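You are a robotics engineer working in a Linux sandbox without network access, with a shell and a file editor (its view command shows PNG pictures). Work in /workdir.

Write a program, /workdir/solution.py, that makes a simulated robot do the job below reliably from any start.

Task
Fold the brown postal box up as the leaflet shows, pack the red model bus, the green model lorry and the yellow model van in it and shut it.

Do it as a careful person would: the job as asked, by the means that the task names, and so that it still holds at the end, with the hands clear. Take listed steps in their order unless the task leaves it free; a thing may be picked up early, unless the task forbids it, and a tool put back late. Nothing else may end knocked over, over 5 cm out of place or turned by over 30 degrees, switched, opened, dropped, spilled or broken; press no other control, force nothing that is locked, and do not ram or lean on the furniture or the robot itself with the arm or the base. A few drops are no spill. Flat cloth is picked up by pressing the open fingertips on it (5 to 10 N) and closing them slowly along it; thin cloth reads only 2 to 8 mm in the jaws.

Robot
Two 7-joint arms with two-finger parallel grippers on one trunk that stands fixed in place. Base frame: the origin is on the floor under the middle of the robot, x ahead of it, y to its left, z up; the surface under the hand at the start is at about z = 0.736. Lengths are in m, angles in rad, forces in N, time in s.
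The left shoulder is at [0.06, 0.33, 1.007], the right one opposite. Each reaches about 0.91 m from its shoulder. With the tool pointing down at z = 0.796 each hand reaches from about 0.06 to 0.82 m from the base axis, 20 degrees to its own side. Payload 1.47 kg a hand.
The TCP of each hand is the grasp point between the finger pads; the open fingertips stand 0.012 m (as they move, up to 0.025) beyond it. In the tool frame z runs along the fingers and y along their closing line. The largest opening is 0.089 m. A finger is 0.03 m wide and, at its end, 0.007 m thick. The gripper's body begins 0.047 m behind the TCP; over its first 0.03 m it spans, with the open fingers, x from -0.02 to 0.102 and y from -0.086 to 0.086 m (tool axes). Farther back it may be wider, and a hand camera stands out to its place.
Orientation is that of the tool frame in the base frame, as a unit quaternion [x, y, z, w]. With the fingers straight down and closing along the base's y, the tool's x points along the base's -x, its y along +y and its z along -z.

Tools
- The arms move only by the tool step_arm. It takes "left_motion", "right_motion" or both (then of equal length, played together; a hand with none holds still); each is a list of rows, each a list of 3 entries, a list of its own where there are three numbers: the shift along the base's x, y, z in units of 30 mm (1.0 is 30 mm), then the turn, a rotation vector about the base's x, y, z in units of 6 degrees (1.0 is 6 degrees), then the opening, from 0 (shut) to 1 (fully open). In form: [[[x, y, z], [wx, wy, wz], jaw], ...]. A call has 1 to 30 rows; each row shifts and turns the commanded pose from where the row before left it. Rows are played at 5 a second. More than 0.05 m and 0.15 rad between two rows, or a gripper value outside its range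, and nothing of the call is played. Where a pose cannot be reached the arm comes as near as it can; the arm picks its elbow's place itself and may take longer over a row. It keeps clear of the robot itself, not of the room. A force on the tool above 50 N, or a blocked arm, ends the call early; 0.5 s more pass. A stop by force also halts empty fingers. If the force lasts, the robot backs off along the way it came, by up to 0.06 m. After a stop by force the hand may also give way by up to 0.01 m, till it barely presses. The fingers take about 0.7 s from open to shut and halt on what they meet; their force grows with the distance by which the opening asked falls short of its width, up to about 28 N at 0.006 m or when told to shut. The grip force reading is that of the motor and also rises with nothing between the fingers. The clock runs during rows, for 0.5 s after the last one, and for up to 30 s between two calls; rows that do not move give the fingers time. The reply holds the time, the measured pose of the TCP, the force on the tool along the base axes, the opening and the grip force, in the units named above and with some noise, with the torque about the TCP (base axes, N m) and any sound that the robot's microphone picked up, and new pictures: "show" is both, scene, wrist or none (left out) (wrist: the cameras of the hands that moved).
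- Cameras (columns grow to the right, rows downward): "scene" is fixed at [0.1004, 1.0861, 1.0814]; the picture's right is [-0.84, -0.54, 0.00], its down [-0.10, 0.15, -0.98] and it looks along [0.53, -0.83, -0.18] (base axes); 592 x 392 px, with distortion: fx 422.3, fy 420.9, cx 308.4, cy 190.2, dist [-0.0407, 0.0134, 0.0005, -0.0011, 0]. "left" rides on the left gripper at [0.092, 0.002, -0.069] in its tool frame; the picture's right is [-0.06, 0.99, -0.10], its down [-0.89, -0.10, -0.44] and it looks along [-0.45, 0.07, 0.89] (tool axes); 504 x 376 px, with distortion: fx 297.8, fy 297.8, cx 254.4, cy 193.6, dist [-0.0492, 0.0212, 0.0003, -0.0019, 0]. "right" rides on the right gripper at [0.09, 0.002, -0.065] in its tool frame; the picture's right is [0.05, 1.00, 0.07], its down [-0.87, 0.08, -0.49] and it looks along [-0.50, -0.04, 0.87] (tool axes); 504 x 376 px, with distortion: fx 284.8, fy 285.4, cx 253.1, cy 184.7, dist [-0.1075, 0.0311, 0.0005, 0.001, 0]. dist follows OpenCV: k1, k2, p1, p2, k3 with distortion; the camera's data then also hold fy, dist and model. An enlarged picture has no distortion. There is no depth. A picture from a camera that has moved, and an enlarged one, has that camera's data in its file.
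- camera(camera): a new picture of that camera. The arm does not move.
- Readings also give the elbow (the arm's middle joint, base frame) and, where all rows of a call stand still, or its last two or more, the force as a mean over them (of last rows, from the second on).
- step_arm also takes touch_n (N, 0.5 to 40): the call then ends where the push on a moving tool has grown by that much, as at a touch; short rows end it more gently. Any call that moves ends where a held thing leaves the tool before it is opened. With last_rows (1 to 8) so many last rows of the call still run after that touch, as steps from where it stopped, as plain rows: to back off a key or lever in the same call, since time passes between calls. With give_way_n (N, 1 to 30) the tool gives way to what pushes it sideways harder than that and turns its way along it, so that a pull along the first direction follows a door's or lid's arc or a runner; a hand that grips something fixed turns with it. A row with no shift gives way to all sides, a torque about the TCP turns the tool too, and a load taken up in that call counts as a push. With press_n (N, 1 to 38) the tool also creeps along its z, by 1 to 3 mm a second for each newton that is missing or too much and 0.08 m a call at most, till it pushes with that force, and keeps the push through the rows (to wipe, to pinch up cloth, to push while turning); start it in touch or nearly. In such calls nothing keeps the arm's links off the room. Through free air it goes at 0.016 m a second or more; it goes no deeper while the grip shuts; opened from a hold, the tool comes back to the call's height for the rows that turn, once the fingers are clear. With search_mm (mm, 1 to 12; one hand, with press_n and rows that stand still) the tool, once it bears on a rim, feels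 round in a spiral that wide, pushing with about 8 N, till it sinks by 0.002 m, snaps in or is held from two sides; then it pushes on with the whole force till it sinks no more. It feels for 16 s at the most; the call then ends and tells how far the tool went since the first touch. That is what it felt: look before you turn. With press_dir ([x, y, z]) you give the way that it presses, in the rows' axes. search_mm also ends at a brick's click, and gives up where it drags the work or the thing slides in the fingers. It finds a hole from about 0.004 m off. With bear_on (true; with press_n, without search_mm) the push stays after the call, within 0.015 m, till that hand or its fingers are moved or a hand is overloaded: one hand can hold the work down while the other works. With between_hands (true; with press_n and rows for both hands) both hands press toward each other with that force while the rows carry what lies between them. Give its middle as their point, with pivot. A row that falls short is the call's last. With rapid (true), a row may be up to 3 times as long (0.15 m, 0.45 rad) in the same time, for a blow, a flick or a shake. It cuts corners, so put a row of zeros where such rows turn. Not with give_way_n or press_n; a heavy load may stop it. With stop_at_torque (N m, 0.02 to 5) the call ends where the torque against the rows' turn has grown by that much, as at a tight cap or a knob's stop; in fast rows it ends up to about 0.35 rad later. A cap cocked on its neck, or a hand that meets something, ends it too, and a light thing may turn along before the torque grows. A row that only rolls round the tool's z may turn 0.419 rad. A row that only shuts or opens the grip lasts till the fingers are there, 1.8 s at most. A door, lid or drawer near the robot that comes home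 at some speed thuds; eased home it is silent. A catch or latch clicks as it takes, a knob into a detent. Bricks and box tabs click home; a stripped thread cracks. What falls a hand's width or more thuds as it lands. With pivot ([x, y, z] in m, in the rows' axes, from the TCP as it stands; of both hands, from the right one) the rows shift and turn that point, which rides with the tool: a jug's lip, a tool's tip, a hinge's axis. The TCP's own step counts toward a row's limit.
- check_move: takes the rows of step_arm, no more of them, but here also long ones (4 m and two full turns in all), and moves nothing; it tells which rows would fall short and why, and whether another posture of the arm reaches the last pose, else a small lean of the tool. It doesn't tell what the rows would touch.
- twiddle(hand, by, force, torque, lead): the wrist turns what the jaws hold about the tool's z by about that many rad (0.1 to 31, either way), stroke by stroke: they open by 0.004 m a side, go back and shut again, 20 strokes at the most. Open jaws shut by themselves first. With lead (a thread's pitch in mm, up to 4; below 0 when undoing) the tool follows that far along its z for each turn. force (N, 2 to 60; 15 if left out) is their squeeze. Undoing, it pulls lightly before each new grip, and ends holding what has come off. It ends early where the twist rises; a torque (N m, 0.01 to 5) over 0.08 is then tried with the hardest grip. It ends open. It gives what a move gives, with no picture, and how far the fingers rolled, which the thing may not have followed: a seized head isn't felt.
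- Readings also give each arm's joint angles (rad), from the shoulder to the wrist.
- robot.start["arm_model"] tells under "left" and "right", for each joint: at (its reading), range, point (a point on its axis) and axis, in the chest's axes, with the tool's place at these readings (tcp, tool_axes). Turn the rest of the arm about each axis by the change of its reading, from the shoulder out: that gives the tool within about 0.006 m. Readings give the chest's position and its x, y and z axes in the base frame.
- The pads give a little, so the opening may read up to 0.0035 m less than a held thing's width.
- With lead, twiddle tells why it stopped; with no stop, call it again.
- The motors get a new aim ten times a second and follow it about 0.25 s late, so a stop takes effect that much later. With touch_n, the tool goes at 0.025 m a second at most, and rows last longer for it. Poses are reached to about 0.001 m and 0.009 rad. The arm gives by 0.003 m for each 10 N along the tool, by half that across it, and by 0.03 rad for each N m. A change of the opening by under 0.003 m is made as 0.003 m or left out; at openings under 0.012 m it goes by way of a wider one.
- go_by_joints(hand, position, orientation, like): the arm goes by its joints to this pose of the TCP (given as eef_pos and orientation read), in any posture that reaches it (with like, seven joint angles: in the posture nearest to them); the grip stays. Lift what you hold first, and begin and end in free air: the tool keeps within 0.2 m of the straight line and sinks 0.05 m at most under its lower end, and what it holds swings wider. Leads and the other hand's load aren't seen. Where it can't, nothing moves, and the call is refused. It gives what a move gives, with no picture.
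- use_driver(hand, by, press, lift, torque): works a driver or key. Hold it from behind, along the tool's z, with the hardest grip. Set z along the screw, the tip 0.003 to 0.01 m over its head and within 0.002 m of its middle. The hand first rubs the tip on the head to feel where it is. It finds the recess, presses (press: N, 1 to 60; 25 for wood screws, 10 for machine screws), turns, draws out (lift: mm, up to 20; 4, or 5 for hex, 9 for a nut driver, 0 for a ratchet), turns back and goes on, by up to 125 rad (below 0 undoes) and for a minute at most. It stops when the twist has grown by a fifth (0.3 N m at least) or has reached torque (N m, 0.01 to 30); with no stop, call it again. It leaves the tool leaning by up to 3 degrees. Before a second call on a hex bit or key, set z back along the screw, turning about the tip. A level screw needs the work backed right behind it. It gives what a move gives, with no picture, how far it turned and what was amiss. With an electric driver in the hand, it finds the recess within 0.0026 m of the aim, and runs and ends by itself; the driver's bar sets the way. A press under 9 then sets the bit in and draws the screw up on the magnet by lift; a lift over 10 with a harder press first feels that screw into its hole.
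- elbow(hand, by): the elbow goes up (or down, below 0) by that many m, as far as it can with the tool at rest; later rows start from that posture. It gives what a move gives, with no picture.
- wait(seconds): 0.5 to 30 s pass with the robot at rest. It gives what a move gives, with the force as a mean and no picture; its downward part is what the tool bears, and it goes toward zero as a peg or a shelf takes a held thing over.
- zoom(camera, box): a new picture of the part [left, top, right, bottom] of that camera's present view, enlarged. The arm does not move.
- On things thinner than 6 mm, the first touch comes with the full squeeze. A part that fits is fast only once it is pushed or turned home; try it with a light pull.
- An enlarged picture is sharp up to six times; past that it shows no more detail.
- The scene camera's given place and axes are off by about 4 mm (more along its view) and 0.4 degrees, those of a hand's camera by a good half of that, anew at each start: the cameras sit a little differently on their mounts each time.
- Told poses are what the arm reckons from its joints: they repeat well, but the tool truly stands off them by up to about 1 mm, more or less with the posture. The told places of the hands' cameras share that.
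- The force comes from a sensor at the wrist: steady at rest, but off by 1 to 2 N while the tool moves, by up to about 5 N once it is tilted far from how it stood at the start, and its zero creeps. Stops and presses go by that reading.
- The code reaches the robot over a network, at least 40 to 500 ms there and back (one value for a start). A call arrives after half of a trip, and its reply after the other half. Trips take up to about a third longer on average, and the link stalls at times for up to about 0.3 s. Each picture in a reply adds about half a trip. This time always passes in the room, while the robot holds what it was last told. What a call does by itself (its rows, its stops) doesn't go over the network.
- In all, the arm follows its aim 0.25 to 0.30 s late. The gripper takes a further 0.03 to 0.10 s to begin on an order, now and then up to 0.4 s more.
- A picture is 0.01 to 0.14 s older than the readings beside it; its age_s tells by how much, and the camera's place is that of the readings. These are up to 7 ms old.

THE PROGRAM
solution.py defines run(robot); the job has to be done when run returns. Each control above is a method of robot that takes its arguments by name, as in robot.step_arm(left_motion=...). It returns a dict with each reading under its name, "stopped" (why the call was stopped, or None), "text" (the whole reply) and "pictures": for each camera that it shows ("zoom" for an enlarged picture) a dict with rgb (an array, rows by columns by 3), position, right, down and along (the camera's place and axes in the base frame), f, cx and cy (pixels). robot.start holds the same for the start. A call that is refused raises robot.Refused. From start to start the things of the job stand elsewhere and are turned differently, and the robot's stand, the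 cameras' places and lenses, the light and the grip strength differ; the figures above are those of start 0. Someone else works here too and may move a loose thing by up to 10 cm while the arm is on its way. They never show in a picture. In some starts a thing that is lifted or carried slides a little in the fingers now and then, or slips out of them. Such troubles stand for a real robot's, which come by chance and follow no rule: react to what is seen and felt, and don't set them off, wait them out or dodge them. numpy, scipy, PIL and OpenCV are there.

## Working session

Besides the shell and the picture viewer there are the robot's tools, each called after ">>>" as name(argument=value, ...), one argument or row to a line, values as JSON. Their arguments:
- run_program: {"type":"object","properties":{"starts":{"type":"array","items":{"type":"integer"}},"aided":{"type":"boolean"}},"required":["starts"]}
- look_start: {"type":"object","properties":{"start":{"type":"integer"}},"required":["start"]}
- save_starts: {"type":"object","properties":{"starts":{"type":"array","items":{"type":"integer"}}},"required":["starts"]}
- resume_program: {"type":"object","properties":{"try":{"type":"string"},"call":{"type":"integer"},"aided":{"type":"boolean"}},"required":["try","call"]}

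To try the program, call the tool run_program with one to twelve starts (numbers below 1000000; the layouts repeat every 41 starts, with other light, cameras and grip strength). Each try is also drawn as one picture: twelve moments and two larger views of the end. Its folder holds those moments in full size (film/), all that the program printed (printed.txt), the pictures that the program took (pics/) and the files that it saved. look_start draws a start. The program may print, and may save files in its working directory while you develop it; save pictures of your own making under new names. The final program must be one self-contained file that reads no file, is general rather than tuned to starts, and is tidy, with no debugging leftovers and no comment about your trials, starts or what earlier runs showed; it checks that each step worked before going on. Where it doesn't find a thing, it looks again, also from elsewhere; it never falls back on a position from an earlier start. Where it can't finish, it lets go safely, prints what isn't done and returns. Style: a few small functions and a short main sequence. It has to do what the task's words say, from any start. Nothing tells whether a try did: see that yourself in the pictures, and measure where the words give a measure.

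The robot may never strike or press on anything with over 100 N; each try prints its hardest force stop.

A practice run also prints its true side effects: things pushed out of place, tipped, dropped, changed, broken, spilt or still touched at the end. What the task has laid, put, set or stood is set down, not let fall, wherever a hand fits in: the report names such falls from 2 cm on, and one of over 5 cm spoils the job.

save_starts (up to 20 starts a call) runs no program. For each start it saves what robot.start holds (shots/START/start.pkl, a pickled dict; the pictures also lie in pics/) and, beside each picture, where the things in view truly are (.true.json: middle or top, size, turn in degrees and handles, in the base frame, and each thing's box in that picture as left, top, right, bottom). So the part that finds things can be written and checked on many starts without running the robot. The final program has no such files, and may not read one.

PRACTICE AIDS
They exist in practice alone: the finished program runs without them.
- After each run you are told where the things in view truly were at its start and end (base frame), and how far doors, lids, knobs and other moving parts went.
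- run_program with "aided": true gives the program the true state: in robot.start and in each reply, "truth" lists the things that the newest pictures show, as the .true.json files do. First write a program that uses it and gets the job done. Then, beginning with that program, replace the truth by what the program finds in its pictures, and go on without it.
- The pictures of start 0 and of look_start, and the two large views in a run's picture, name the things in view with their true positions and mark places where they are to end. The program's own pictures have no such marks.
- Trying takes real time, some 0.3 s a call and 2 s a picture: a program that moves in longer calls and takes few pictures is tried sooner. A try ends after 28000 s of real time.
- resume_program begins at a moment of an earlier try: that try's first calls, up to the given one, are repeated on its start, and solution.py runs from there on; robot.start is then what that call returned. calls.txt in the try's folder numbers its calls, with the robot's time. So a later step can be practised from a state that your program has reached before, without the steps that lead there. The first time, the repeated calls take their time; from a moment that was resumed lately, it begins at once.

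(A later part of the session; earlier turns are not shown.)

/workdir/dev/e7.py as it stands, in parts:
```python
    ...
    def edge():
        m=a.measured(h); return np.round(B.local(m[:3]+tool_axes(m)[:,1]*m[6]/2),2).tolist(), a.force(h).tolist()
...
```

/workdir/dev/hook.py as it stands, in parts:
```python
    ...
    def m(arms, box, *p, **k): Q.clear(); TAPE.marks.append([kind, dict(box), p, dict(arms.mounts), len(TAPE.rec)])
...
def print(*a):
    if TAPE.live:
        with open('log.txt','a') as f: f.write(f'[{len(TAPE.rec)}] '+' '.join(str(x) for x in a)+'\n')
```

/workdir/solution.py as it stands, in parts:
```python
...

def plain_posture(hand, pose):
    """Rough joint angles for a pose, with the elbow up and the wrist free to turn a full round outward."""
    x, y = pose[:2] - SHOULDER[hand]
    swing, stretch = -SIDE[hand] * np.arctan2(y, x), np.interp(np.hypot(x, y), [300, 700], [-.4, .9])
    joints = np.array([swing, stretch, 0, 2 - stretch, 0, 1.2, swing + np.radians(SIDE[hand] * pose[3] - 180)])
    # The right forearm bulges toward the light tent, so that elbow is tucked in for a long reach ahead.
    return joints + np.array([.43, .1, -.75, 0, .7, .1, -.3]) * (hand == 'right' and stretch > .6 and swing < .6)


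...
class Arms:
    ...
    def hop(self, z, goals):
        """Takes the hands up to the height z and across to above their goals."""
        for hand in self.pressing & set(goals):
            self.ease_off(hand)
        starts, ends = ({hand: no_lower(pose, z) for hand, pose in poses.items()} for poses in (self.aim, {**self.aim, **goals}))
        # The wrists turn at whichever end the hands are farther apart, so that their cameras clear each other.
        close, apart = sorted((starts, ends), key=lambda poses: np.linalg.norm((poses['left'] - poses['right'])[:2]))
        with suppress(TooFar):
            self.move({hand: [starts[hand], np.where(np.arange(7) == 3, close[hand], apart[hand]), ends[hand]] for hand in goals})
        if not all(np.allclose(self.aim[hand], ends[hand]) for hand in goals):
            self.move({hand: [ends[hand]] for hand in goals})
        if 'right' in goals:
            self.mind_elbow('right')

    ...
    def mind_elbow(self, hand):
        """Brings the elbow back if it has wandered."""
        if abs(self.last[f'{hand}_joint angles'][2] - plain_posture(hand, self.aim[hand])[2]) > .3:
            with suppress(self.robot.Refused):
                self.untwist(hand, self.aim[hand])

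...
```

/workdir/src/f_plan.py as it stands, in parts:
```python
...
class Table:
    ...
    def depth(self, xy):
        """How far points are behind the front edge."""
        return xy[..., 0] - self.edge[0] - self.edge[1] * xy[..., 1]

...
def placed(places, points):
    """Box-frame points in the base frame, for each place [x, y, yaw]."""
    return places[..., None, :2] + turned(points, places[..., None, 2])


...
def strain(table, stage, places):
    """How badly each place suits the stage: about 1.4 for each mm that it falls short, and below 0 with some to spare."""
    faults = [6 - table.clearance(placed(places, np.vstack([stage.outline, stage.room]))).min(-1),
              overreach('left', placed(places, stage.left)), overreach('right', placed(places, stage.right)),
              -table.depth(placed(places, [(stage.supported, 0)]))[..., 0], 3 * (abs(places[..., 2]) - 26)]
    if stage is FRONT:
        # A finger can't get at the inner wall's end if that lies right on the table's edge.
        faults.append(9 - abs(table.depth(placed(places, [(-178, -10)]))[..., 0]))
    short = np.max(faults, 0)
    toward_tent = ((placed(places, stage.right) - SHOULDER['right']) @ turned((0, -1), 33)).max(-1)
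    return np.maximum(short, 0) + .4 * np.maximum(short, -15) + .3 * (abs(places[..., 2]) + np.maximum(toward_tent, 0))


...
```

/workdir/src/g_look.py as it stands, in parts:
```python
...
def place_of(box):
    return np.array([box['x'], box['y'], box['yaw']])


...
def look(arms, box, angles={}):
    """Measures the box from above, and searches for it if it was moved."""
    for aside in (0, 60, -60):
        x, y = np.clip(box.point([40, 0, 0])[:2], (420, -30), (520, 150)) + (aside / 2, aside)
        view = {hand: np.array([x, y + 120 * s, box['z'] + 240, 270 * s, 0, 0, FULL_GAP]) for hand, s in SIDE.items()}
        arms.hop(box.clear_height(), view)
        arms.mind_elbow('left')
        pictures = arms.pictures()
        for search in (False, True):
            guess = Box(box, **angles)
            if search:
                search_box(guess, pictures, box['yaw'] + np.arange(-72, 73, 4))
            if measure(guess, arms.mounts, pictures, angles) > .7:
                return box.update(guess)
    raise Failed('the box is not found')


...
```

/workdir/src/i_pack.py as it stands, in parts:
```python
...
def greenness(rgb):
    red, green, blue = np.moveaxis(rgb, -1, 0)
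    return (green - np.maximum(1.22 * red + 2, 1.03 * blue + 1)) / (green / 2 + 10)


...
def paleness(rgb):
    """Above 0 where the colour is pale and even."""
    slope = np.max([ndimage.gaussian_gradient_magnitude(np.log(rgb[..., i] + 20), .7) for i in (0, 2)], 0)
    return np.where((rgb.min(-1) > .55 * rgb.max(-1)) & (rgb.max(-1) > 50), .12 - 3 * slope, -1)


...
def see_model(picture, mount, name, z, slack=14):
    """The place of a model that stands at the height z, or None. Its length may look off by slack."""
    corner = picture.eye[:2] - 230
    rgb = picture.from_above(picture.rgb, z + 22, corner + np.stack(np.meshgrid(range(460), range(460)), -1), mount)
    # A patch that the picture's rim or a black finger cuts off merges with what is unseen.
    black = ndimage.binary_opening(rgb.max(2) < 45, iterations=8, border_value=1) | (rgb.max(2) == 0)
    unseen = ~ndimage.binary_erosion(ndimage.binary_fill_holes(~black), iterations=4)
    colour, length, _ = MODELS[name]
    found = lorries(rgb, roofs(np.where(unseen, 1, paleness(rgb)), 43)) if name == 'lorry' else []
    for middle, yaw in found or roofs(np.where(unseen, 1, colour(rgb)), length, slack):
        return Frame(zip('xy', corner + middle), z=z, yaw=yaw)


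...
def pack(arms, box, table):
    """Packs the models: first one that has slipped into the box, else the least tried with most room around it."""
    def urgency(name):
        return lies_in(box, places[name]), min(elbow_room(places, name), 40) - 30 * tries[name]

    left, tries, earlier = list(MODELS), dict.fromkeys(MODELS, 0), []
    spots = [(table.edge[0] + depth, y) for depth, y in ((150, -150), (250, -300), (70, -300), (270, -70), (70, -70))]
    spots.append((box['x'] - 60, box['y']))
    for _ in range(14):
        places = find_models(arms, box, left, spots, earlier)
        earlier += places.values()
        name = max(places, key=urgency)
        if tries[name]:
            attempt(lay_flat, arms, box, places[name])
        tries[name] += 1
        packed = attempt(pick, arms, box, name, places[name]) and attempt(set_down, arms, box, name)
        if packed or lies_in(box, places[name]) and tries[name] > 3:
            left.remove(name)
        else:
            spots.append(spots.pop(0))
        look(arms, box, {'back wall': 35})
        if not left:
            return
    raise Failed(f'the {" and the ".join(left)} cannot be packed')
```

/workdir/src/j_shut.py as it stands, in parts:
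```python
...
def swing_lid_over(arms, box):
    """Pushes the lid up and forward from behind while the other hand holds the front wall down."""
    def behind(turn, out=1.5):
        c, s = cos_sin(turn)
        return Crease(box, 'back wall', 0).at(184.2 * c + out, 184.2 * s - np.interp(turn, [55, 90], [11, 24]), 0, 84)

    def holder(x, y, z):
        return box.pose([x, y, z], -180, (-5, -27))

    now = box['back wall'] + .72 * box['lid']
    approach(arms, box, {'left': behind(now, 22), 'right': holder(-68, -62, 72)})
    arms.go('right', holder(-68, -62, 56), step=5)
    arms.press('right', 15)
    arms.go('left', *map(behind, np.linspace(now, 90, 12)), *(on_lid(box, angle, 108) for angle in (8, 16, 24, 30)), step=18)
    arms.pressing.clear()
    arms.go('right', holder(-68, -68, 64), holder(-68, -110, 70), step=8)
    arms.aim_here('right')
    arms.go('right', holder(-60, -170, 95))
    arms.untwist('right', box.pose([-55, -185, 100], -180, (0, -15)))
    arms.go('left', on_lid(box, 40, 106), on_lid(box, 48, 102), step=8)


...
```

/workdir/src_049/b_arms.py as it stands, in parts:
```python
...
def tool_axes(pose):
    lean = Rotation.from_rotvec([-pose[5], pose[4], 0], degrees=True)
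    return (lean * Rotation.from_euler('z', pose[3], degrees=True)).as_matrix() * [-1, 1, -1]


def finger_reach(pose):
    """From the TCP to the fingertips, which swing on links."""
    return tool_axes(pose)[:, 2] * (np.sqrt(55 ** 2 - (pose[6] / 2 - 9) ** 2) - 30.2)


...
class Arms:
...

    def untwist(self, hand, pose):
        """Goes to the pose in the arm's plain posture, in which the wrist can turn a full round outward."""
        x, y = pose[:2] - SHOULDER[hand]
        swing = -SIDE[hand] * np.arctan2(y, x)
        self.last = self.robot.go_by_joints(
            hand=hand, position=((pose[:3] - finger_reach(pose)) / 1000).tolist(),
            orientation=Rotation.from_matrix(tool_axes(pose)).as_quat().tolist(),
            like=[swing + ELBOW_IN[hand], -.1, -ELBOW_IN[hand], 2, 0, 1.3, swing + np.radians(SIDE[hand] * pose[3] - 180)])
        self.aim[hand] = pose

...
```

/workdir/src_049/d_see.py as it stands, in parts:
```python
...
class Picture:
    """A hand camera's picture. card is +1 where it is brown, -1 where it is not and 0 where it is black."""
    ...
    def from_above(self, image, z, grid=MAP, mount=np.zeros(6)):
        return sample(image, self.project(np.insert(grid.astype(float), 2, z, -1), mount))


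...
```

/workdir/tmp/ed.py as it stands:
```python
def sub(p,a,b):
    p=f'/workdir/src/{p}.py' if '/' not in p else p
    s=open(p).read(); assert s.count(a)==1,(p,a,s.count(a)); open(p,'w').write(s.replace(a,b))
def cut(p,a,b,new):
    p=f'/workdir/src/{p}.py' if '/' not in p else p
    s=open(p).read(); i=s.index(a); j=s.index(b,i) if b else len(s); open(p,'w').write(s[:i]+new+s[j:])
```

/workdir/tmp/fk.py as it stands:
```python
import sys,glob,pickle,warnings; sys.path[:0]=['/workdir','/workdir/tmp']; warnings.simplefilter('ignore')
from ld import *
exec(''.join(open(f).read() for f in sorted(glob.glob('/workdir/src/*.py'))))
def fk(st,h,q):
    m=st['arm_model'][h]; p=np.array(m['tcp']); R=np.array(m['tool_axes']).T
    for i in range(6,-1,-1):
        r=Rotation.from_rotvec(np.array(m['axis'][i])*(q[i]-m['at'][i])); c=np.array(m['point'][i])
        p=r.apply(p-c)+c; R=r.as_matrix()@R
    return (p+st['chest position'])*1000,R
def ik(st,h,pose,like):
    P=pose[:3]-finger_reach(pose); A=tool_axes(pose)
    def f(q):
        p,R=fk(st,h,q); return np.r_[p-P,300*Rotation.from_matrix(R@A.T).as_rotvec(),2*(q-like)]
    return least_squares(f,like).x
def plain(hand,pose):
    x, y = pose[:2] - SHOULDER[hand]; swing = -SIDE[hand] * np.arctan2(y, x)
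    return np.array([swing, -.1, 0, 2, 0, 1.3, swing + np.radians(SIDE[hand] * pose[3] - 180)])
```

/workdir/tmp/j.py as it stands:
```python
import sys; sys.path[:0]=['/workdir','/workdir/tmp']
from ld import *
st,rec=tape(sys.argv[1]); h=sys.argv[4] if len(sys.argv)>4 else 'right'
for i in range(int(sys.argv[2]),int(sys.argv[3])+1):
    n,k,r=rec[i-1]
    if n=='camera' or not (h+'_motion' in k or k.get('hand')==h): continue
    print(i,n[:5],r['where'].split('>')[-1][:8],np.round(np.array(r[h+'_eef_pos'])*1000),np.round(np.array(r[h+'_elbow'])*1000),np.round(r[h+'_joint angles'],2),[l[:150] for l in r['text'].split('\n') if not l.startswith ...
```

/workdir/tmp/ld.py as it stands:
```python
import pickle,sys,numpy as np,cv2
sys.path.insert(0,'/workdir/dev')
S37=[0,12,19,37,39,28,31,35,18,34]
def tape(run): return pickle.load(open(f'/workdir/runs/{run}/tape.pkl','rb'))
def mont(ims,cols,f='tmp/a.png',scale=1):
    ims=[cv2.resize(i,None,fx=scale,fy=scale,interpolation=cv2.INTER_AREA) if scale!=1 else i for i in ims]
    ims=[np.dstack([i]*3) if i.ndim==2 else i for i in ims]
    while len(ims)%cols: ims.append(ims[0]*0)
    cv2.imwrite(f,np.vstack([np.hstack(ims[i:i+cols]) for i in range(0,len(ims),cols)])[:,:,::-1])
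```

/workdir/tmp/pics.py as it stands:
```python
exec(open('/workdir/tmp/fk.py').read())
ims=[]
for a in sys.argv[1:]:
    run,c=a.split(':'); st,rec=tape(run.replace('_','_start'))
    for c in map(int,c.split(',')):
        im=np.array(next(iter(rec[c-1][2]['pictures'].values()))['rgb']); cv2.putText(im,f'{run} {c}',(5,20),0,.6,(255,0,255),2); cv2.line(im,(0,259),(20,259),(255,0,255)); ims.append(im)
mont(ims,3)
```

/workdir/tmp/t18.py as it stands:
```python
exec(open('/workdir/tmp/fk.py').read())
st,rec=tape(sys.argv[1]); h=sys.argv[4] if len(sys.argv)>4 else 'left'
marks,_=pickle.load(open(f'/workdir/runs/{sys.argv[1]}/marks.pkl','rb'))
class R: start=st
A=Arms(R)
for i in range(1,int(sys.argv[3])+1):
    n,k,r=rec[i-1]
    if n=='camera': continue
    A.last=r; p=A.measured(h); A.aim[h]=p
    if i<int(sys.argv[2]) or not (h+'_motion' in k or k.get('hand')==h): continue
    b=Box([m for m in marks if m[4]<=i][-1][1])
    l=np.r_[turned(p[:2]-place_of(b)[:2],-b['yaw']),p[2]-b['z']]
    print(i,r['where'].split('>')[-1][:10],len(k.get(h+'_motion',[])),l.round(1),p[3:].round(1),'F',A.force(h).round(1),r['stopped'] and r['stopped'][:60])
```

View /workdir/tmp/a.png

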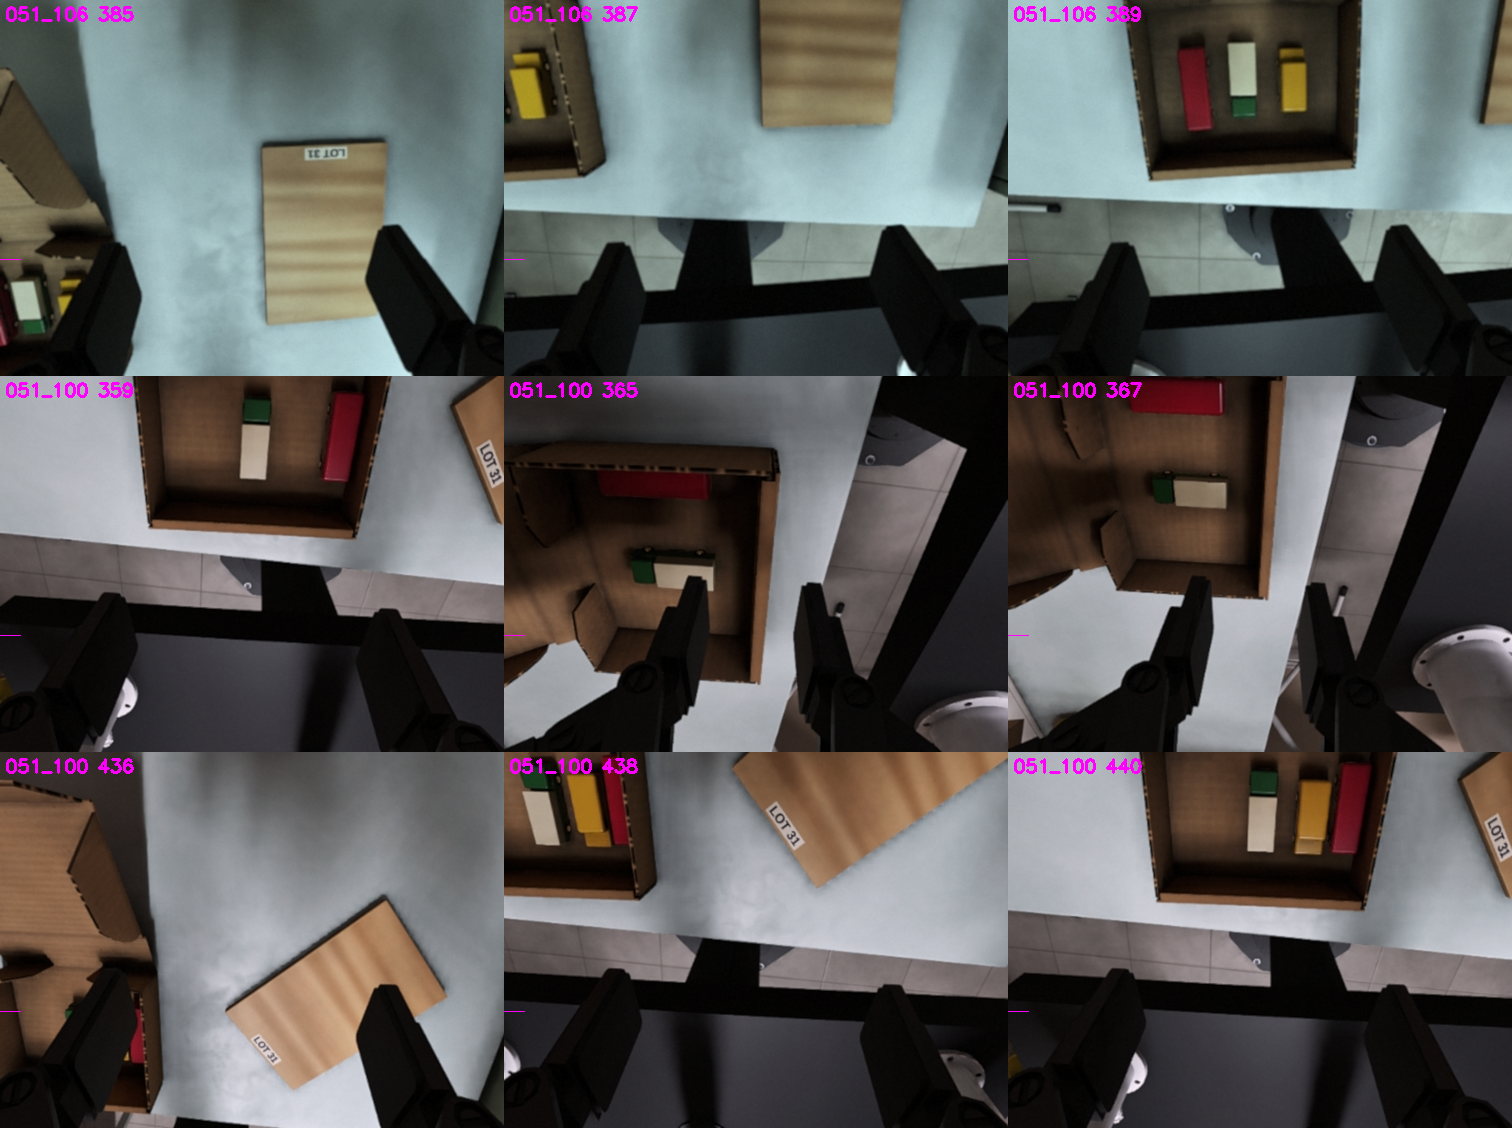

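```bash
cd /workdir && python3 tmp/t18.py 051_start117 362 380 right; python3 tmp/t18.py 051_start113 428 450 right;  python3 tmp/j.py 051_start113 436 445; grep -n "goal\|look" runs/051_start113/log.txt | tail -12 | cut -c1-150; cat tmp/t13.py
```

```text
363 lay_flat 29 [-55.3  40.6 185.7] [ 0.2 -0.   0.2 14.1] F [-0.3 -0.1 -0.2] None
364 lay_flat 0 [-55.6  40.6 185.9] [ 0.1 -0.   0.1 14.1] F [-0.7 -0.2  0.1] None
365 lay_flat 30 [-35.3  40.2  57.9] [ 0.1 -0.   0.2 14.1] F [-0.8 -0.3  0.1] None
366 lay_flat 18 [54.7 40.8 58.5] [ 0.1 -0.   0.2 14.1] F [-0.8 -0.2  0.3] None
367 look_close 8 [ -0.6  40.4 185.5] [ 0.1 -0.1  0.1 35.7] F [-0.4 -0.1  0.1] None
368 look_close 3 [ -0.5  40.4 110.4] [ 0.1 -0.   0.1 35.7] F [-0.8 -0.3  0.4] None
370 pick 4 [-7.7 42.2 41.8] [ 0.1 -0.1  0.1 35.7] F [-0.6 -0.3  0. ] None
371 pick 16 [-7.5 43.  16.5] [ 0.1 -0.1  0.2 36.1] F [-0.7 -0.4  1.1] stopped in row 12 (right hand): the force on the tool change
372 pick 1 [-7.8 42.4 20.1] [ 0.1 -0.1  0.1 35.7] F [-0.7 -0.1  0.1] None
373 pick 9 [-7.8 41.9  3.2] [ 0.1 -0.1  0.1 29.6] F [-0.5 -0.4  0.8] stopped in row 9 (right hand): the force on the tool changed
374 pick 1 [-8.1 41.6  6.5] [ 0.1 -0.1  0.1 29.6] F [-0.8 -0.3 -0.1] None
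375 pick 8 [-7.4 41.5  6.9] [ 0.1 -0.1  0.1 23.2] F [-0.6 -0.1  0.3] stopped in row 1 (right hand): the force on the tool passed 
376 attempt 30 [-7.3 41.8  6.8] [ 0.1 -0.1  0.1 23.2] F [-0.4 -0.5  0.2] stopped in row 2 (right hand): the force on the tool changed
377 attempt 3 [-7.  41.9  7.5] [ 0.1 -0.1  0.1 39.1] F [-0.5  0.   0.1] None
378 look 30 [ -7.5  41.8 185.2] [-175.2   -0.     0.3   39.5] F [-0.6 -0.4  0.5] None
379 look 22 [  64.  -120.6  239.6] [-2.698e+02 -1.000e-01 -1.000e-01  8.890e+01] F [-0.6  0.  -0.1] None
380 look 0 [  64.1 -120.2  240.7] [-2.698e+02 -2.000e-01 -0.000e+00  8.890e+01] F [-0.5  0.1  0.2] None
428 look 24 [  38.3 -126.8  240.1] [90.  -0.  -0.3 88.8] F [ 0.4 -0.1  0.1] None
431 approach 21 [-69.2 -62.2 181.7] [180.   -5.2 -27.1   0. ] F [-1.3 -0.4  0.4] None
434 approach 4 [-69.2 -62.3  71.4] [179.9  -5.1 -27.1   0. ] F [-1.4 -0.4  0.5] None
435 swing_lid_ 4 [-69.5 -62.   56.1] [179.9  -5.1 -27.1   0. ] F [-1.4 -0.1  1.1] None
436 swing_lid_ 3 [-68.3 -61.9  54.5] [179.9  -5.5 -27.5   0. ] F [-4.  -4.8 14.7] None
438 swing_lid_ 8 [ -69.1 -110.4   60.6] [180.   -4.9 -27.1   0. ] F [-1.2  0.1  0.6] None
439 swing_lid_ 3 [ -60.2 -169.8   94.8] [180.1  -4.9 -27.1   0. ] F [-1.6 -0.2  0.5] None
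440 swing_lid_ 0 [ -55.1 -184.9  100. ] [179.8  -0.  -14.9   0. ] F [-0.9  0.1  0.2] None
443 shut 11 [ 113.7 -135.8   82.6] [180.5   9.7 -10.4   0. ] F [-1.2  0.2 -1. ] stopped in row 8 (right hand): the arm was blocked; the comm
444 look 22 [  39.7 -128.7  239. ] [89.7  0.2 -0.1 88.8] F [-0.3  0.1  0. ] None
447 approach 19 [-68.5 -64.  231.6] [179.8  -4.6 -26.8   0. ] F [-1.6 -0.5  0.4] None
448 approach 0 [-68.1 -62.8 232.2] [180.   -5.  -27.1   0. ] F [-1.4  0.1  0.2] None
436 step_ swing_li [362.  84. 824.] [ 121. -233. 1282.] [ 1.04  0.22 -0.07  2.35  1.04  0.23 -0.  ] []
438 step_ swing_li [361.  36. 831.] [ 109. -264. 1293.] [ 0.99  0.1  -0.09  2.47  1.04  0.26 -0.07] []
439 step_ swing_li [370. -24. 865.] [  79. -319. 1304.] [ 0.91 -0.11 -0.16  2.6   0.82  0.36  0.  ] []
440 go_by swing_li [377. -34. 872.] [  78. -302. 1303.] [ 0.23 -0.08  0.46  2.47  0.41  0.62  0.37] []
443 step_ shut [545.  17. 855.] [ 254. -258. 1221.] [0.27 0.6  0.34 1.58 0.06 1.03 0.52] ['the right forearm leant on something, up to 37 N', 'stops so far: 1', 'stopped in row 8 (right hand): the arm was blocked; the commanded pose is now the measured one']
444 step_ look [ 467.   28. 1000.] [ 155. -261. 1281.] [ 0.54  0.23  0.21  1.66 -0.04  1.25  2.33] ['the right forearm leant on something, up to 15 N', 'stops so far: 1']
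32:[302] look 0.93x2 at 382,140,1 e -1.1,1.5,-0.1 BW 32/nan FL 51/56
33:[302] goal [432 156   0] strain 13.0 -6.0
34:[312] look 0.93x2 at 433,155,0 e -1.1,1.4,-0.4
37:[329] look 0.93x2 at 433,155,0 e -1.1,0.6,-0.2 BW 32/nan
39:[347] look 0.94x2 at 433,155,0 e -1.3,1.6,-0.1 BW 32/nan
42:[366] look 0.92x2 at 433,155,0 e -1.0,1.1,0.2 BW 32/nan
44:[391] look 0.95x2 at 433,156,0 e -0.9,1.5,-0.1 BW 32/nan
46:[410] look 0.95x2 at 433,156,0 e -0.9,1.3,-0.0 BW 32/nan
48:[430] look 0.93x2 at 433,156,0 e -0.7,1.5,-0.1 BW 32/nan
52:[444]    ! work>look>look the right forearm leant on something, up to 15 N
53:[446] look 0.92x2 at 407,154,0 e -0.8,1.2,-0.2 BW 45/47 LID 28/26 FL 64/62
54:[468] look 0.96x2 at 398,151,1 e -1.2,1.6,0.1 LBE 81/89 RBE 80/89 BW 85/88 LID 94/92 FL 85/nan
exec(open('/workdir/tmp/fk.py').read())
from collections import Counter
from multiprocessing import Pool
def one(d):
    C=Counter(); o=[]
    st,rec=tape(d.split('/')[-1]); z0=[t for t in st['truth'] if t['name']=='brown postal box'][0]['centre'][2]*1000-1.5
    for i,(n,k,r) in enumerate(rec):
        if n!='camera' or not('find_m' in r['where'] or 'pick' in r['where'] or '048' in d and rec[i-1][2]['right_width']>.08): continue
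        p=Picture('right',r['pictures']['right']); T={t['name'].split()[-1]:t for t in r['truth']}
        pk='pick' in r['where']; c=lambda n:np.array(T[n]['centre'])*1000 if n in T else np.zeros(3)
        names=[min(MODELS,key=lambda n:np.linalg.norm(c(n)[:2]-np.array(rec[i-1][2]['right_eef_pos'][:2])*1000))] if pk else MODELS
        for n,sl in product(names,(14,) if pk else (14,55)):
            s=see_model(p,np.zeros(6),n,z0+9,sl); e=abs(turned(place_of(s)[:2]-c(n)[:2],-T.get(n,{'yaw':0})['yaw'])) if s else None
            ok=None if e is None else bool((e<((10,4) if pk else (20,20))).all())
            C[n,'pick' if pk else sl,ok]+=1
            if ok is False or pk and not s: o.append(f"{d[-11:]} {i+1} {n} {'pick' if pk else sl} {e if e is None else e.round()}")
    return C,o
R=Pool(8).map(one,sorted(sum([glob.glob(f'/workdir/runs/{a}_start*') for a in sys.argv[1:]],[])))
print('; '.join(sum([r[1] for r in R],[]))); print(sorted(sum([r[0] for r in R],Counter()).items(),key=str))
```

```bash
cd /workdir && cat > tmp/t20.py <<'E'
exec(open('/workdir/tmp/fk.py').read())
for d in sorted(sum([glob.glob(f'/workdir/runs/{a}_start*') for a in sys.argv[1:]],[])):
    st,rec=tape(d.split('/')[-1]); o=''
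    for i,(n,k,r) in enumerate(rec[:-1]):
        if 'shut' in r['where'] and (n=='go_by_joints' and r['where'].endswith('over') or r['where'].endswith('shut') and 'right_motion' in k):
            q=r['right_joint angles']; o+=f" {'G' if n[0]=='g' else ''}{q[2]:.2f}({r['right_elbow'][1]*1000:.0f})"
            if n[0]=='g': o+=str(np.round(np.array(r['right_eef_pos'][:2])*1000))
    print(d[-11:],o)
E
python3 tmp/t20.py 044 045 046 050 051; python3 - <<'E'
exec(open('/workdir/tmp/fk.py').read())
st,rec=tape('051_start113')
print([(t['name'],t['centre'],t.get('size'),t.get('yaw')) for t in {t['name']:t for c in rec for t in c[2].get('truth',[])+st['truth']}.values() if 'postal' not in t['name']])
E
```

```text
/044_start0  0.19(-204) 0.21(-211) 0.17(-275)
/044_start1 
044_start19 
044_start28  0.00(-187) 0.02(-190) -0.04(-251)
044_start35  -2.08(-320) -2.07(-332) -1.94(-426)
/044_start4  -0.48(-144) -0.47(-146) -0.61(-198)
/045_start1  0.49(-185) 0.55(-201) 0.58(-289)
045_start19  -0.04(-155) -0.03(-155) -0.10(-216)
/045_start2 
/045_start3  0.01(-130) 0.02(-134) 0.45(-223)
/045_start5  -0.44(-149) -0.43(-152) -0.53(-207)
/045_start6  0.21(-181) 0.23(-188) 0.20(-257)
/045_start7  -0.50(-139) -0.53(-136) -0.62(-191)
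/045_start8  -0.08(-165) -0.07(-166) -0.15(-224)
/046_start1  0.68(-302) 0.39(-159) 0.41(-183) 0.46(-276)
046_start10  -0.49(-252) -0.38(-156) -0.37(-158) -0.47(-213)
046_start11 
046_start13  -1.89(-381) -2.18(-319) -2.15(-329) -2.04(-407)
046_start14  -0.48(-249) -0.37(-152) -0.36(-154) -0.46(-209)
046_start15  -1.95(-397) -2.05(-306) -2.03(-322) -1.92(-420)
046_start16  -0.51(-212) -0.06(-166) -0.05(-167) -0.13(-226)
046_start17  -0.07(-252) -0.04(-170) -0.02(-171) -0.11(-230)
046_start18  -0.19(-275) -0.11(-185) -0.09(-188) -0.20(-245)
/046_start2  -1.82(-388) -2.22(-338) -2.18(-346) -2.09(-412)
046_start20  0.14(-299) 0.19(-228) 0.22(-231) 0.14(-287)
/046_start9  -0.66(-262) -0.51(-154) -0.50(-157) -0.64(-207)
050_start16  G0.46(-302)[377. -34.] 0.40(-198) 0.41(-207) 0.34(-258)
050_start29  G-0.01(-302)[378. -35.] 0.09(-174) 0.10(-176) -0.07(-214)
050_start31 
050_start32  G0.45(-310)[356. -62.] 0.42(-223) 0.43(-228) 0.32(-269)
050_start44  G-0.27(-302)[362. -26.] -0.07(-129) -0.10(-130) -0.22(-167)
050_start49  G0.46(-303)[372. -40.] 0.40(-205) 0.41(-212) 0.31(-257)
050_start60  G0.11(-295)[379.  -7.] 0.16(-171) 0.17(-175) 0.05(-220)
050_start63  G0.47(-313)[343. -66.] 0.44(-230) 0.45(-235) 0.34(-274)
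050_start71  G0.45(-309)[357. -58.] 0.41(-219) 0.43(-224) 0.32(-267)
050_start75  G0.15(-362)[ 296. -147.] 0.23(-246) 0.25(-248) 0.11(-285)
050_start77  G0.40(-301)[380. -33.] 0.36(-194) 0.37(-201) 0.30(-251)
050_start79  G0.18(-361)[ 295. -137.] 0.24(-244) 0.26(-246) 0.12(-283)
51_start100 
51_start102  G0.21(-353)[297. -97.] 0.24(-228) 0.26(-230) 0.13(-270)
51_start106 
51_start113  G0.46(-302)[377. -34.] 0.34(-258) G0.38(-310)[352. -37.] 0.36(-203) 0.38(-209) 0.27(-253)
51_start117  G0.21(-353)[297. -96.] 0.25(-228) 0.27(-230) 0.13(-271)
51_start121  G0.40(-323)[325. -83.] 0.40(-236) 0.42(-239) 0.30(-277)
051_start82  G0.50(-296)[383. -18.] 0.41(-208) 0.42(-214) 0.32(-262)
051_start84 
051_start87  G0.21(-353)[ 301. -100.] 0.25(-229) 0.27(-231) 0.13(-272)
051_start91  G0.23(-351)[299. -96.] 0.28(-224) 0.30(-228) 0.17(-268)
051_start93  G0.49(-308)[346. -49.] 0.44(-218) 0.45(-223) 0.35(-267)
051_start94  G0.26(-304)[399. -50.] 0.32(-193) 0.33(-203) 0.21(-248)
[('red model bus', [0.453, -0.161, 0.768], [0.069, 0.024, 0.021], -2.0), ('green model lorry', [0.413, -0.102, 0.768], [0.065, 0.024, 0.022], -111.0), ('yellow model van', [0.376, -0.067, 0.768], [0.055, 0.024, 0.021], 91.0), ('model board', [0.405, -0.114, 0.753], [0.113, 0.197, 0.008], -134.0), ('small yellow t-shirt', [0.514, 0.679, 0.779], None, None)]
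```

View /workdir/runs/051_start113/film.png

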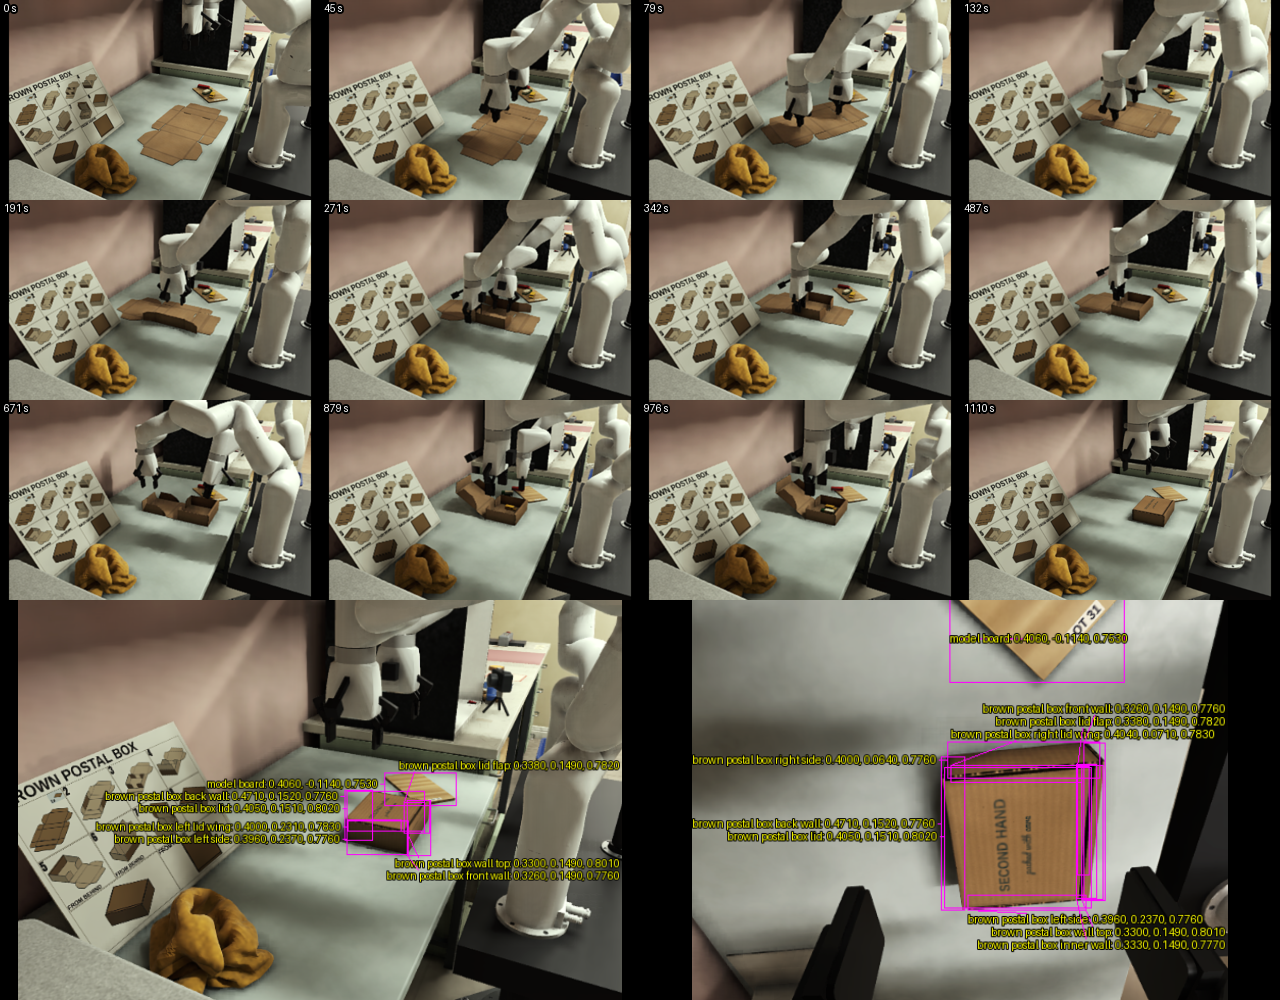

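```bash
cd /workdir && cp -r src src_051 && cat > tmp/e1.py <<'E'
import sys; sys.path[:0]=['/workdir/tmp']
from ed import *
sub('b_arms','def plain_posture(hand, pose):','def plain_posture(hand, pose, tucked=False):')
sub('b_arms',"    return joints + np.array([.43, .1, -.75, 0, .7, .1, -.3]) * (hand == 'right' and stretch > .6 and swing < .6)",
"    tucked = tucked or hand == 'right' and stretch > .6 and swing < .6\n    return joints + tucked * np.array([.43, .1, -.75, 0, .7, .1, -.3])")
sub('b_arms',"""        if 'right' in goals:
            self.mind_elbow('right')""","""        for hand in goals:
            self.mind_elbow(hand)""")
sub('b_arms','def untwist(self, hand, pose):','def untwist(self, hand, pose, tucked=False):')
sub('b_arms',"""            hand=hand, position=((pose[:3] - finger_reach(pose)) / 1000).tolist(),
            orientation=Rotation.from_matrix(tool_axes(pose)).as_quat().tolist(), like=plain_posture(hand, pose).tolist())""",
"""            hand=hand, position=((pose[:3] - finger_reach(pose)) / 1000).tolist(),
            orientation=Rotation.from_matrix(tool_axes(pose)).as_quat().tolist(),
            like=plain_posture(hand, pose, tucked).tolist())""")
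sub('g_look',"        arms.mind_elbow('left')\n","")
sub('j_shut',"-180, (0, -15)))","-180, (0, -15)), tucked=True)")
sub('f_plan',"""        # A finger can't get at the inner wall's end if that lies right on the table's edge.
        faults.append(9 - abs(table.depth(placed(places, [(-178, -10)]))[..., 0]))""",
"""        # A finger can't get at the inner wall's end if that lies right on the table's edge or close to the trunk.
        faults += [9 - abs(table.depth(placed(places, [(-178, -10)]))[..., 0]), 405 - places[..., 0]]""")
sub('i_pack',"""    rgb = picture.from_above(picture.rgb, z + 22, corner + np.stack(np.meshgrid(range(460), range(460)), -1), mount)
    # A patch that the picture's rim or a black finger cuts off merges with what is unseen.
    black = ndimage.binary_opening(rgb.max(2) < 45, iterations=8, border_value=1) | (rgb.max(2) == 0)
    unseen = ~ndimage.binary_erosion(ndimage.binary_fill_holes(~black), iterations=4)
""","""    grid = corner + np.stack(np.meshgrid(range(460), range(460)), -1)
    no_finger = picture.rgb.max(2) >= 45
    no_finger[:int(.45 * len(no_finger))] = True
    rgb, clear = (picture.from_above(image, z + 22, grid, mount) for image in (picture.rgb, no_finger))
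    # A patch that the picture's rim or a black finger cuts off merges with what is unseen.
    hidden = ndimage.binary_opening(clear < .5, iterations=8, border_value=1) | (rgb.max(2) == 0)
    unseen = ~ndimage.binary_erosion(ndimage.binary_fill_holes(~hidden), iterations=4)
""")
sub('i_pack',"box['x'] - 60, box['y']","box['x'] - 15, box['y']")
E
python3 tmp/t13.py 050 051 | cut -c1-3000; python3 tmp/e1.py; python3 tmp/t13.py 050 051 | cut -c1-3000; python3 - <<'E'
exec(open('/workdir/tmp/fk.py').read())
st,rec=tape('051_start113')
for xy in ((377,-34),(296,-147),(399,-50),(325,-83)):
    pose=np.array([*xy,850,-180,0,-15,0.])
    print([ik(st,'right',pose,plain_posture('right',pose,t)).round(2) for t in (0,1)])
E
```

```text
050_start44 348 van pick None; 050_start60 306 lorry 14 [45.  3.]; 050_start60 306 lorry 55 [45.  3.]; 050_start71 307 van pick None; 050_start71 309 van pick None; 050_start71 352 lorry pick None; 050_start71 354 lorry pick None; 050_start75 369 van pick None; 050_start75 371 van pick None; 050_start79 303 van pick None; 51_start100 325 lorry 55 [21.  2.]; 51_start100 359 bus 14 [67. 21.]; 51_start100 359 bus 55 [67. 21.]; 51_start100 365 bus pick None; 51_start100 367 lorry pick None; 51_start100 421 van pick None; 51_start100 423 van pick None; 51_start100 438 lorry 55 [21.  7.]; 51_start102 329 lorry pick None; 51_start121 282 lorry 14 [52.  1.]; 51_start121 282 lorry 55 [52.  1.]; 51_start121 300 lorry 14 [52.  1.]; 51_start121 300 lorry 55 [52.  1.]; 51_start121 317 lorry 14 [52.  0.]; 51_start121 317 lorry 55 [52.  0.]; 51_start121 321 lorry pick [53.  0.]; 051_start82 382 van pick None; 051_start82 384 van pick None; 051_start87 361 van pick None; 051_start87 363 van pick None; 051_start87 386 lorry pick [16.  1.]; 051_start91 374 van pick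 None; 051_start93 353 van 55 [30.  3.]; 051_start93 361 lorry pick None; 051_start93 378 van 55 [30.  3.]; 051_start93 391 lorry pick None; 051_start93 402 van 55 [30.  2.]; 051_start93 426 van 55 [30.  2.]
[(('bus', 'pick', None), 1), (('bus', 'pick', True), 30), (('bus', 14, False), 1), (('bus', 14, None), 133), (('bus', 14, True), 78), (('bus', 55, False), 1), (('bus', 55, None), 133), (('bus', 55, True), 78), (('lorry', 'pick', False), 2), (('lorry', 'pick', None), 6), (('lorry', 'pick', True), 32), (('lorry', 14, False), 4), (('lorry', 14, None), 120), (('lorry', 14, True), 88), (('lorry', 55, False), 6), (('lorry', 55, None), 118), (('lorry', 55, True), 88), (('van', 'pick', None), 13), (('van', 'pick', True), 23), (('van', 14, None), 127), (('van', 14, True), 85), (('van', 55, False), 4), (('van', 55, None), 119), (('van', 55, True), 89)]
050_start44 348 van pick None; 050_start60 306 lorry 14 [45.  3.]; 050_start60 306 lorry 55 [45.  3.]; 050_start71 307 van pick None; 050_start71 309 van pick None; 050_start71 352 lorry pick None; 050_start71 354 lorry pick None; 050_start75 369 van pick None; 050_start75 371 van pick None; 050_start79 303 van pick None; 51_start100 325 lorry 55 [21.  2.]; 51_start100 381 bus 55 [66. 21.]; 51_start100 407 bus 14 [66. 26.]; 51_start100 407 bus 55 [66. 26.]; 51_start100 421 van pick None; 51_start100 423 van pick None; 51_start121 282 lorry 14 [52.  1.]; 51_start121 282 lorry 55 [52.  1.]; 51_start121 300 lorry 14 [52.  1.]; 51_start121 300 lorry 55 [52.  1.]; 51_start121 317 lorry 14 [52.  0.]; 51_start121 317 lorry 55 [52.  0.]; 51_start121 321 lorry pick [53.  0.]; 051_start82 382 van pick None; 051_start82 384 van pick None; 051_start87 361 van pick None; 051_start87 386 lorry pick [16.  1.]; 051_start91 374 van pick None; 051_start93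 353 van 55 [30.  3.]; 051_start93 361 lorry pick None; 051_start93 378 van 55 [30.  3.]; 051_start93 391 lorry pick None; 051_start93 402 van 55 [30.  2.]; 051_start93 426 van 55 [30.  2.]
[(('bus', 'pick', True), 31), (('bus', 14, False), 1), (('bus', 14, None), 124), (('bus', 14, True), 87), (('bus', 55, False), 2), (('bus', 55, None), 123), (('bus', 55, True), 87), (('lorry', 'pick', False), 2), (('lorry', 'pick', None), 4), (('lorry', 'pick', True), 34), (('lorry', 14, False), 4), (('lorry', 14, None), 113), (('lorry', 14, True), 95), (('lorry', 55, False), 5), (('lorry', 55, None), 112), (('lorry', 55, True), 95), (('van', 'pick', None), 12), (('van', 'pick', True), 24), (('van', 14, None), 124), (('van', 14, True), 88), (('van', 55, False), 4), (('van', 55, None), 117), (('van', 55, True), 91)]
[array([ 0.75, -0.09, -0.07,  2.48,  0.35,  0.61,  0.4 ]), array([ 1.24, -0.1 , -0.56,  2.49,  0.27,  0.59,  0.46])]
[array([ 0.7 , -0.6 , -0.2 ,  2.9 ,  0.17,  0.7 ,  0.4 ]), array([ 0.78, -0.61, -0.3 ,  2.9 ,  0.09,  0.69,  0.46])]
[array([ 0.67, -0.06, -0.06,  2.45,  0.36,  0.63,  0.33]), array([ 1.2 , -0.07, -0.59,  2.45,  0.3 ,  0.62,  0.37])]
[array([ 0.81, -0.34, -0.16,  2.72,  0.27,  0.61,  0.44]), array([ 1.03, -0.36, -0.39,  2.73,  0.13,  0.59,  0.54])]
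```

```bash
cd /workdir && python3 tmp/pics.py 050_71:307,309 050_75:369,371 051_100:421,423 051_82:382,384 051_121:321
```

```text
(no output)
```

View /workdir/tmp/a.png

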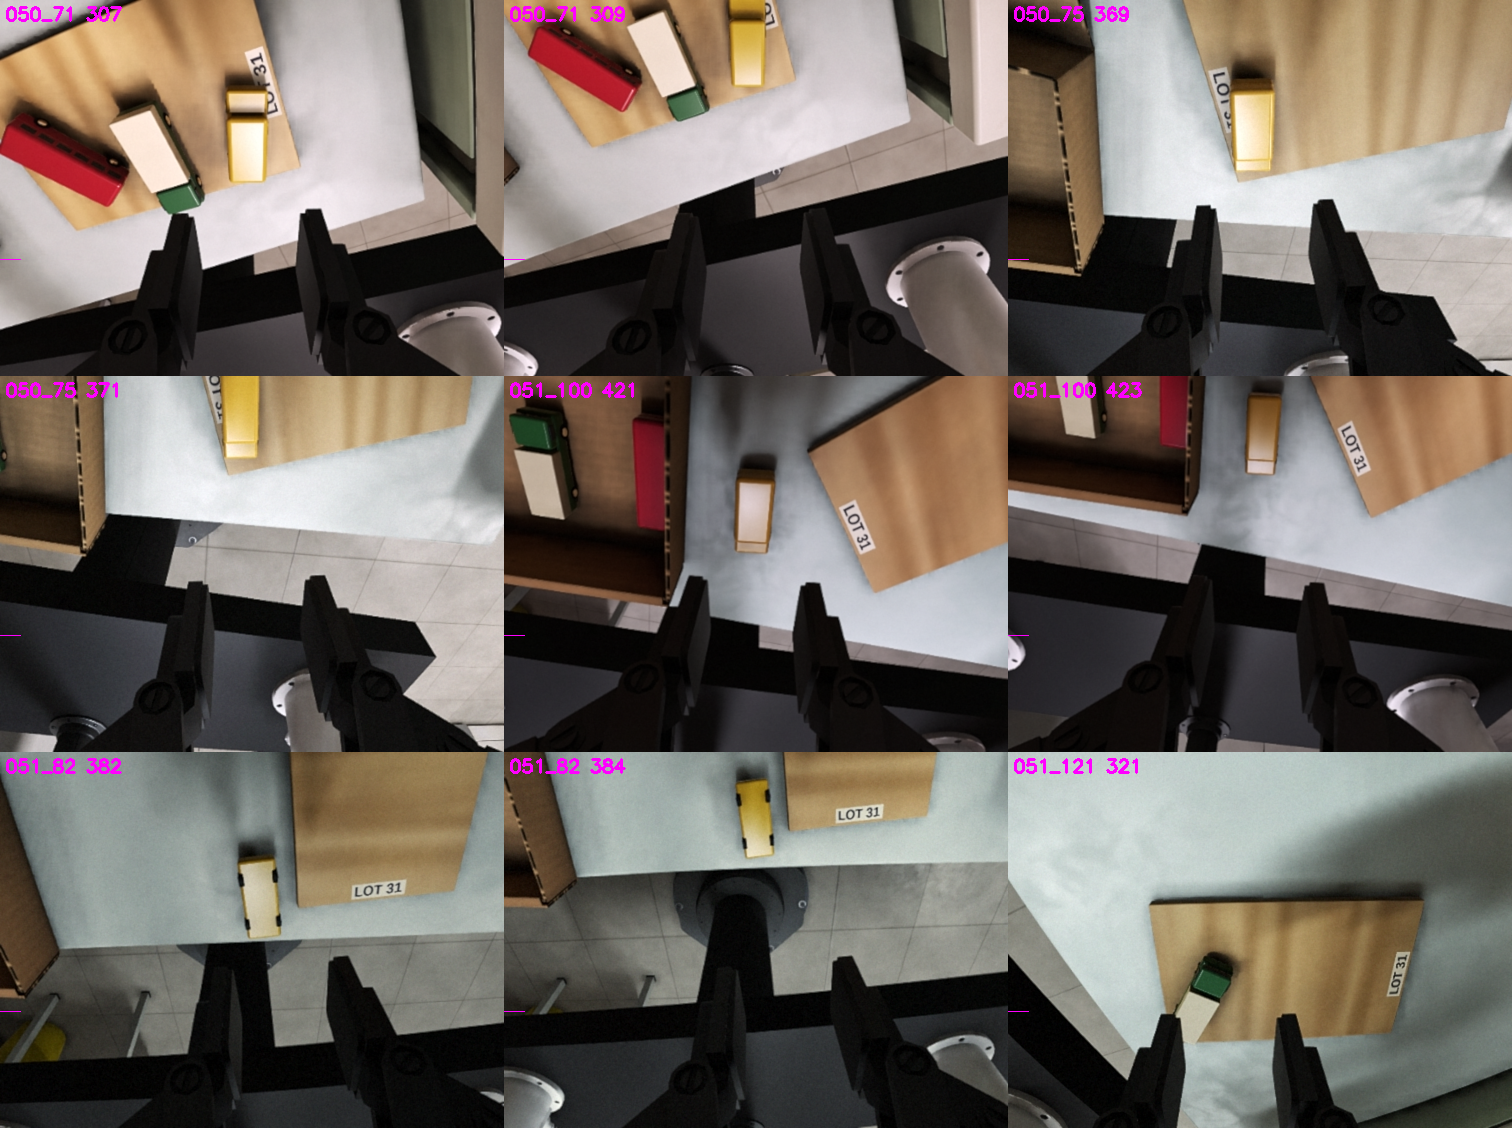

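```bash
cd /workdir && cat > tmp/t21.py <<'E'
exec(open('/workdir/tmp/fk.py').read())
ims=[]
for a in sys.argv[1:]:
    run,c=a.split(':'); st,rec=tape(run.replace('_','_start')); z0=[t for t in st['truth'] if t['name']=='brown postal box'][0]['centre'][2]*1000-1.5
    for c in map(int,c.split(',')):
        p=Picture('right',rec[c-1][2]['pictures']['right']); got=[]
        _l=lorries
        def lorries(rgb,b): got.append((rgb,b)); return _l(rgb,b)
        s=see_model(p,np.zeros(6),'lorry',z0+9); lorries=_l
        rgb,b=got[0]; m=(place_of(s)[:2]-p.eye[:2]+230).astype(int)
        print(a,c,m,[(x.round(),round(y)) for x,y in b],'L',[(x.round(),round(y)) for x,y in _l(rgb,b)])
        for im in (rgb,np.dstack([np.clip(paleness(rgb)*1000+128,0,255)]*3),np.dstack([np.clip(greenness(rgb)*1000+128,0,255)]*3)):
            im=np.pad(im,((80,80),(80,80),(0,0)))[m[1]:m[1]+160,m[0]:m[0]+160].astype(np.uint8); im=cv2.resize(im,None,fx=2,fy=2); cv2.circle(im,(160,160),3,(255,0,255),-1); ims.append(im)
mont(ims,3)
E
python3 tmp/t21.py 051_121:282,321 050_60:306
```

```text
051_121:282,321 282 [128 150] [(array([133., 160.]), 63), (array([144.,  76.]), 63), (array([144.,  75.]), 63), (array([145.,  76.]), 61)] L [(array([128., 150.]), 63)]
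051_121:282,321 321 [185 151] [(array([190., 161.]), 63), (array([190., 161.]), 66), (array([190., 161.]), 67)] L [(array([185., 151.]), 63), (array([185., 151.]), 66), (array([186., 151.]), 67)]
050_60:306 306 [ 60 318] [(array([ 59., 307.]), 81), (array([164., 298.]), 81)] L [(array([ 60., 318.]), 81)]
```

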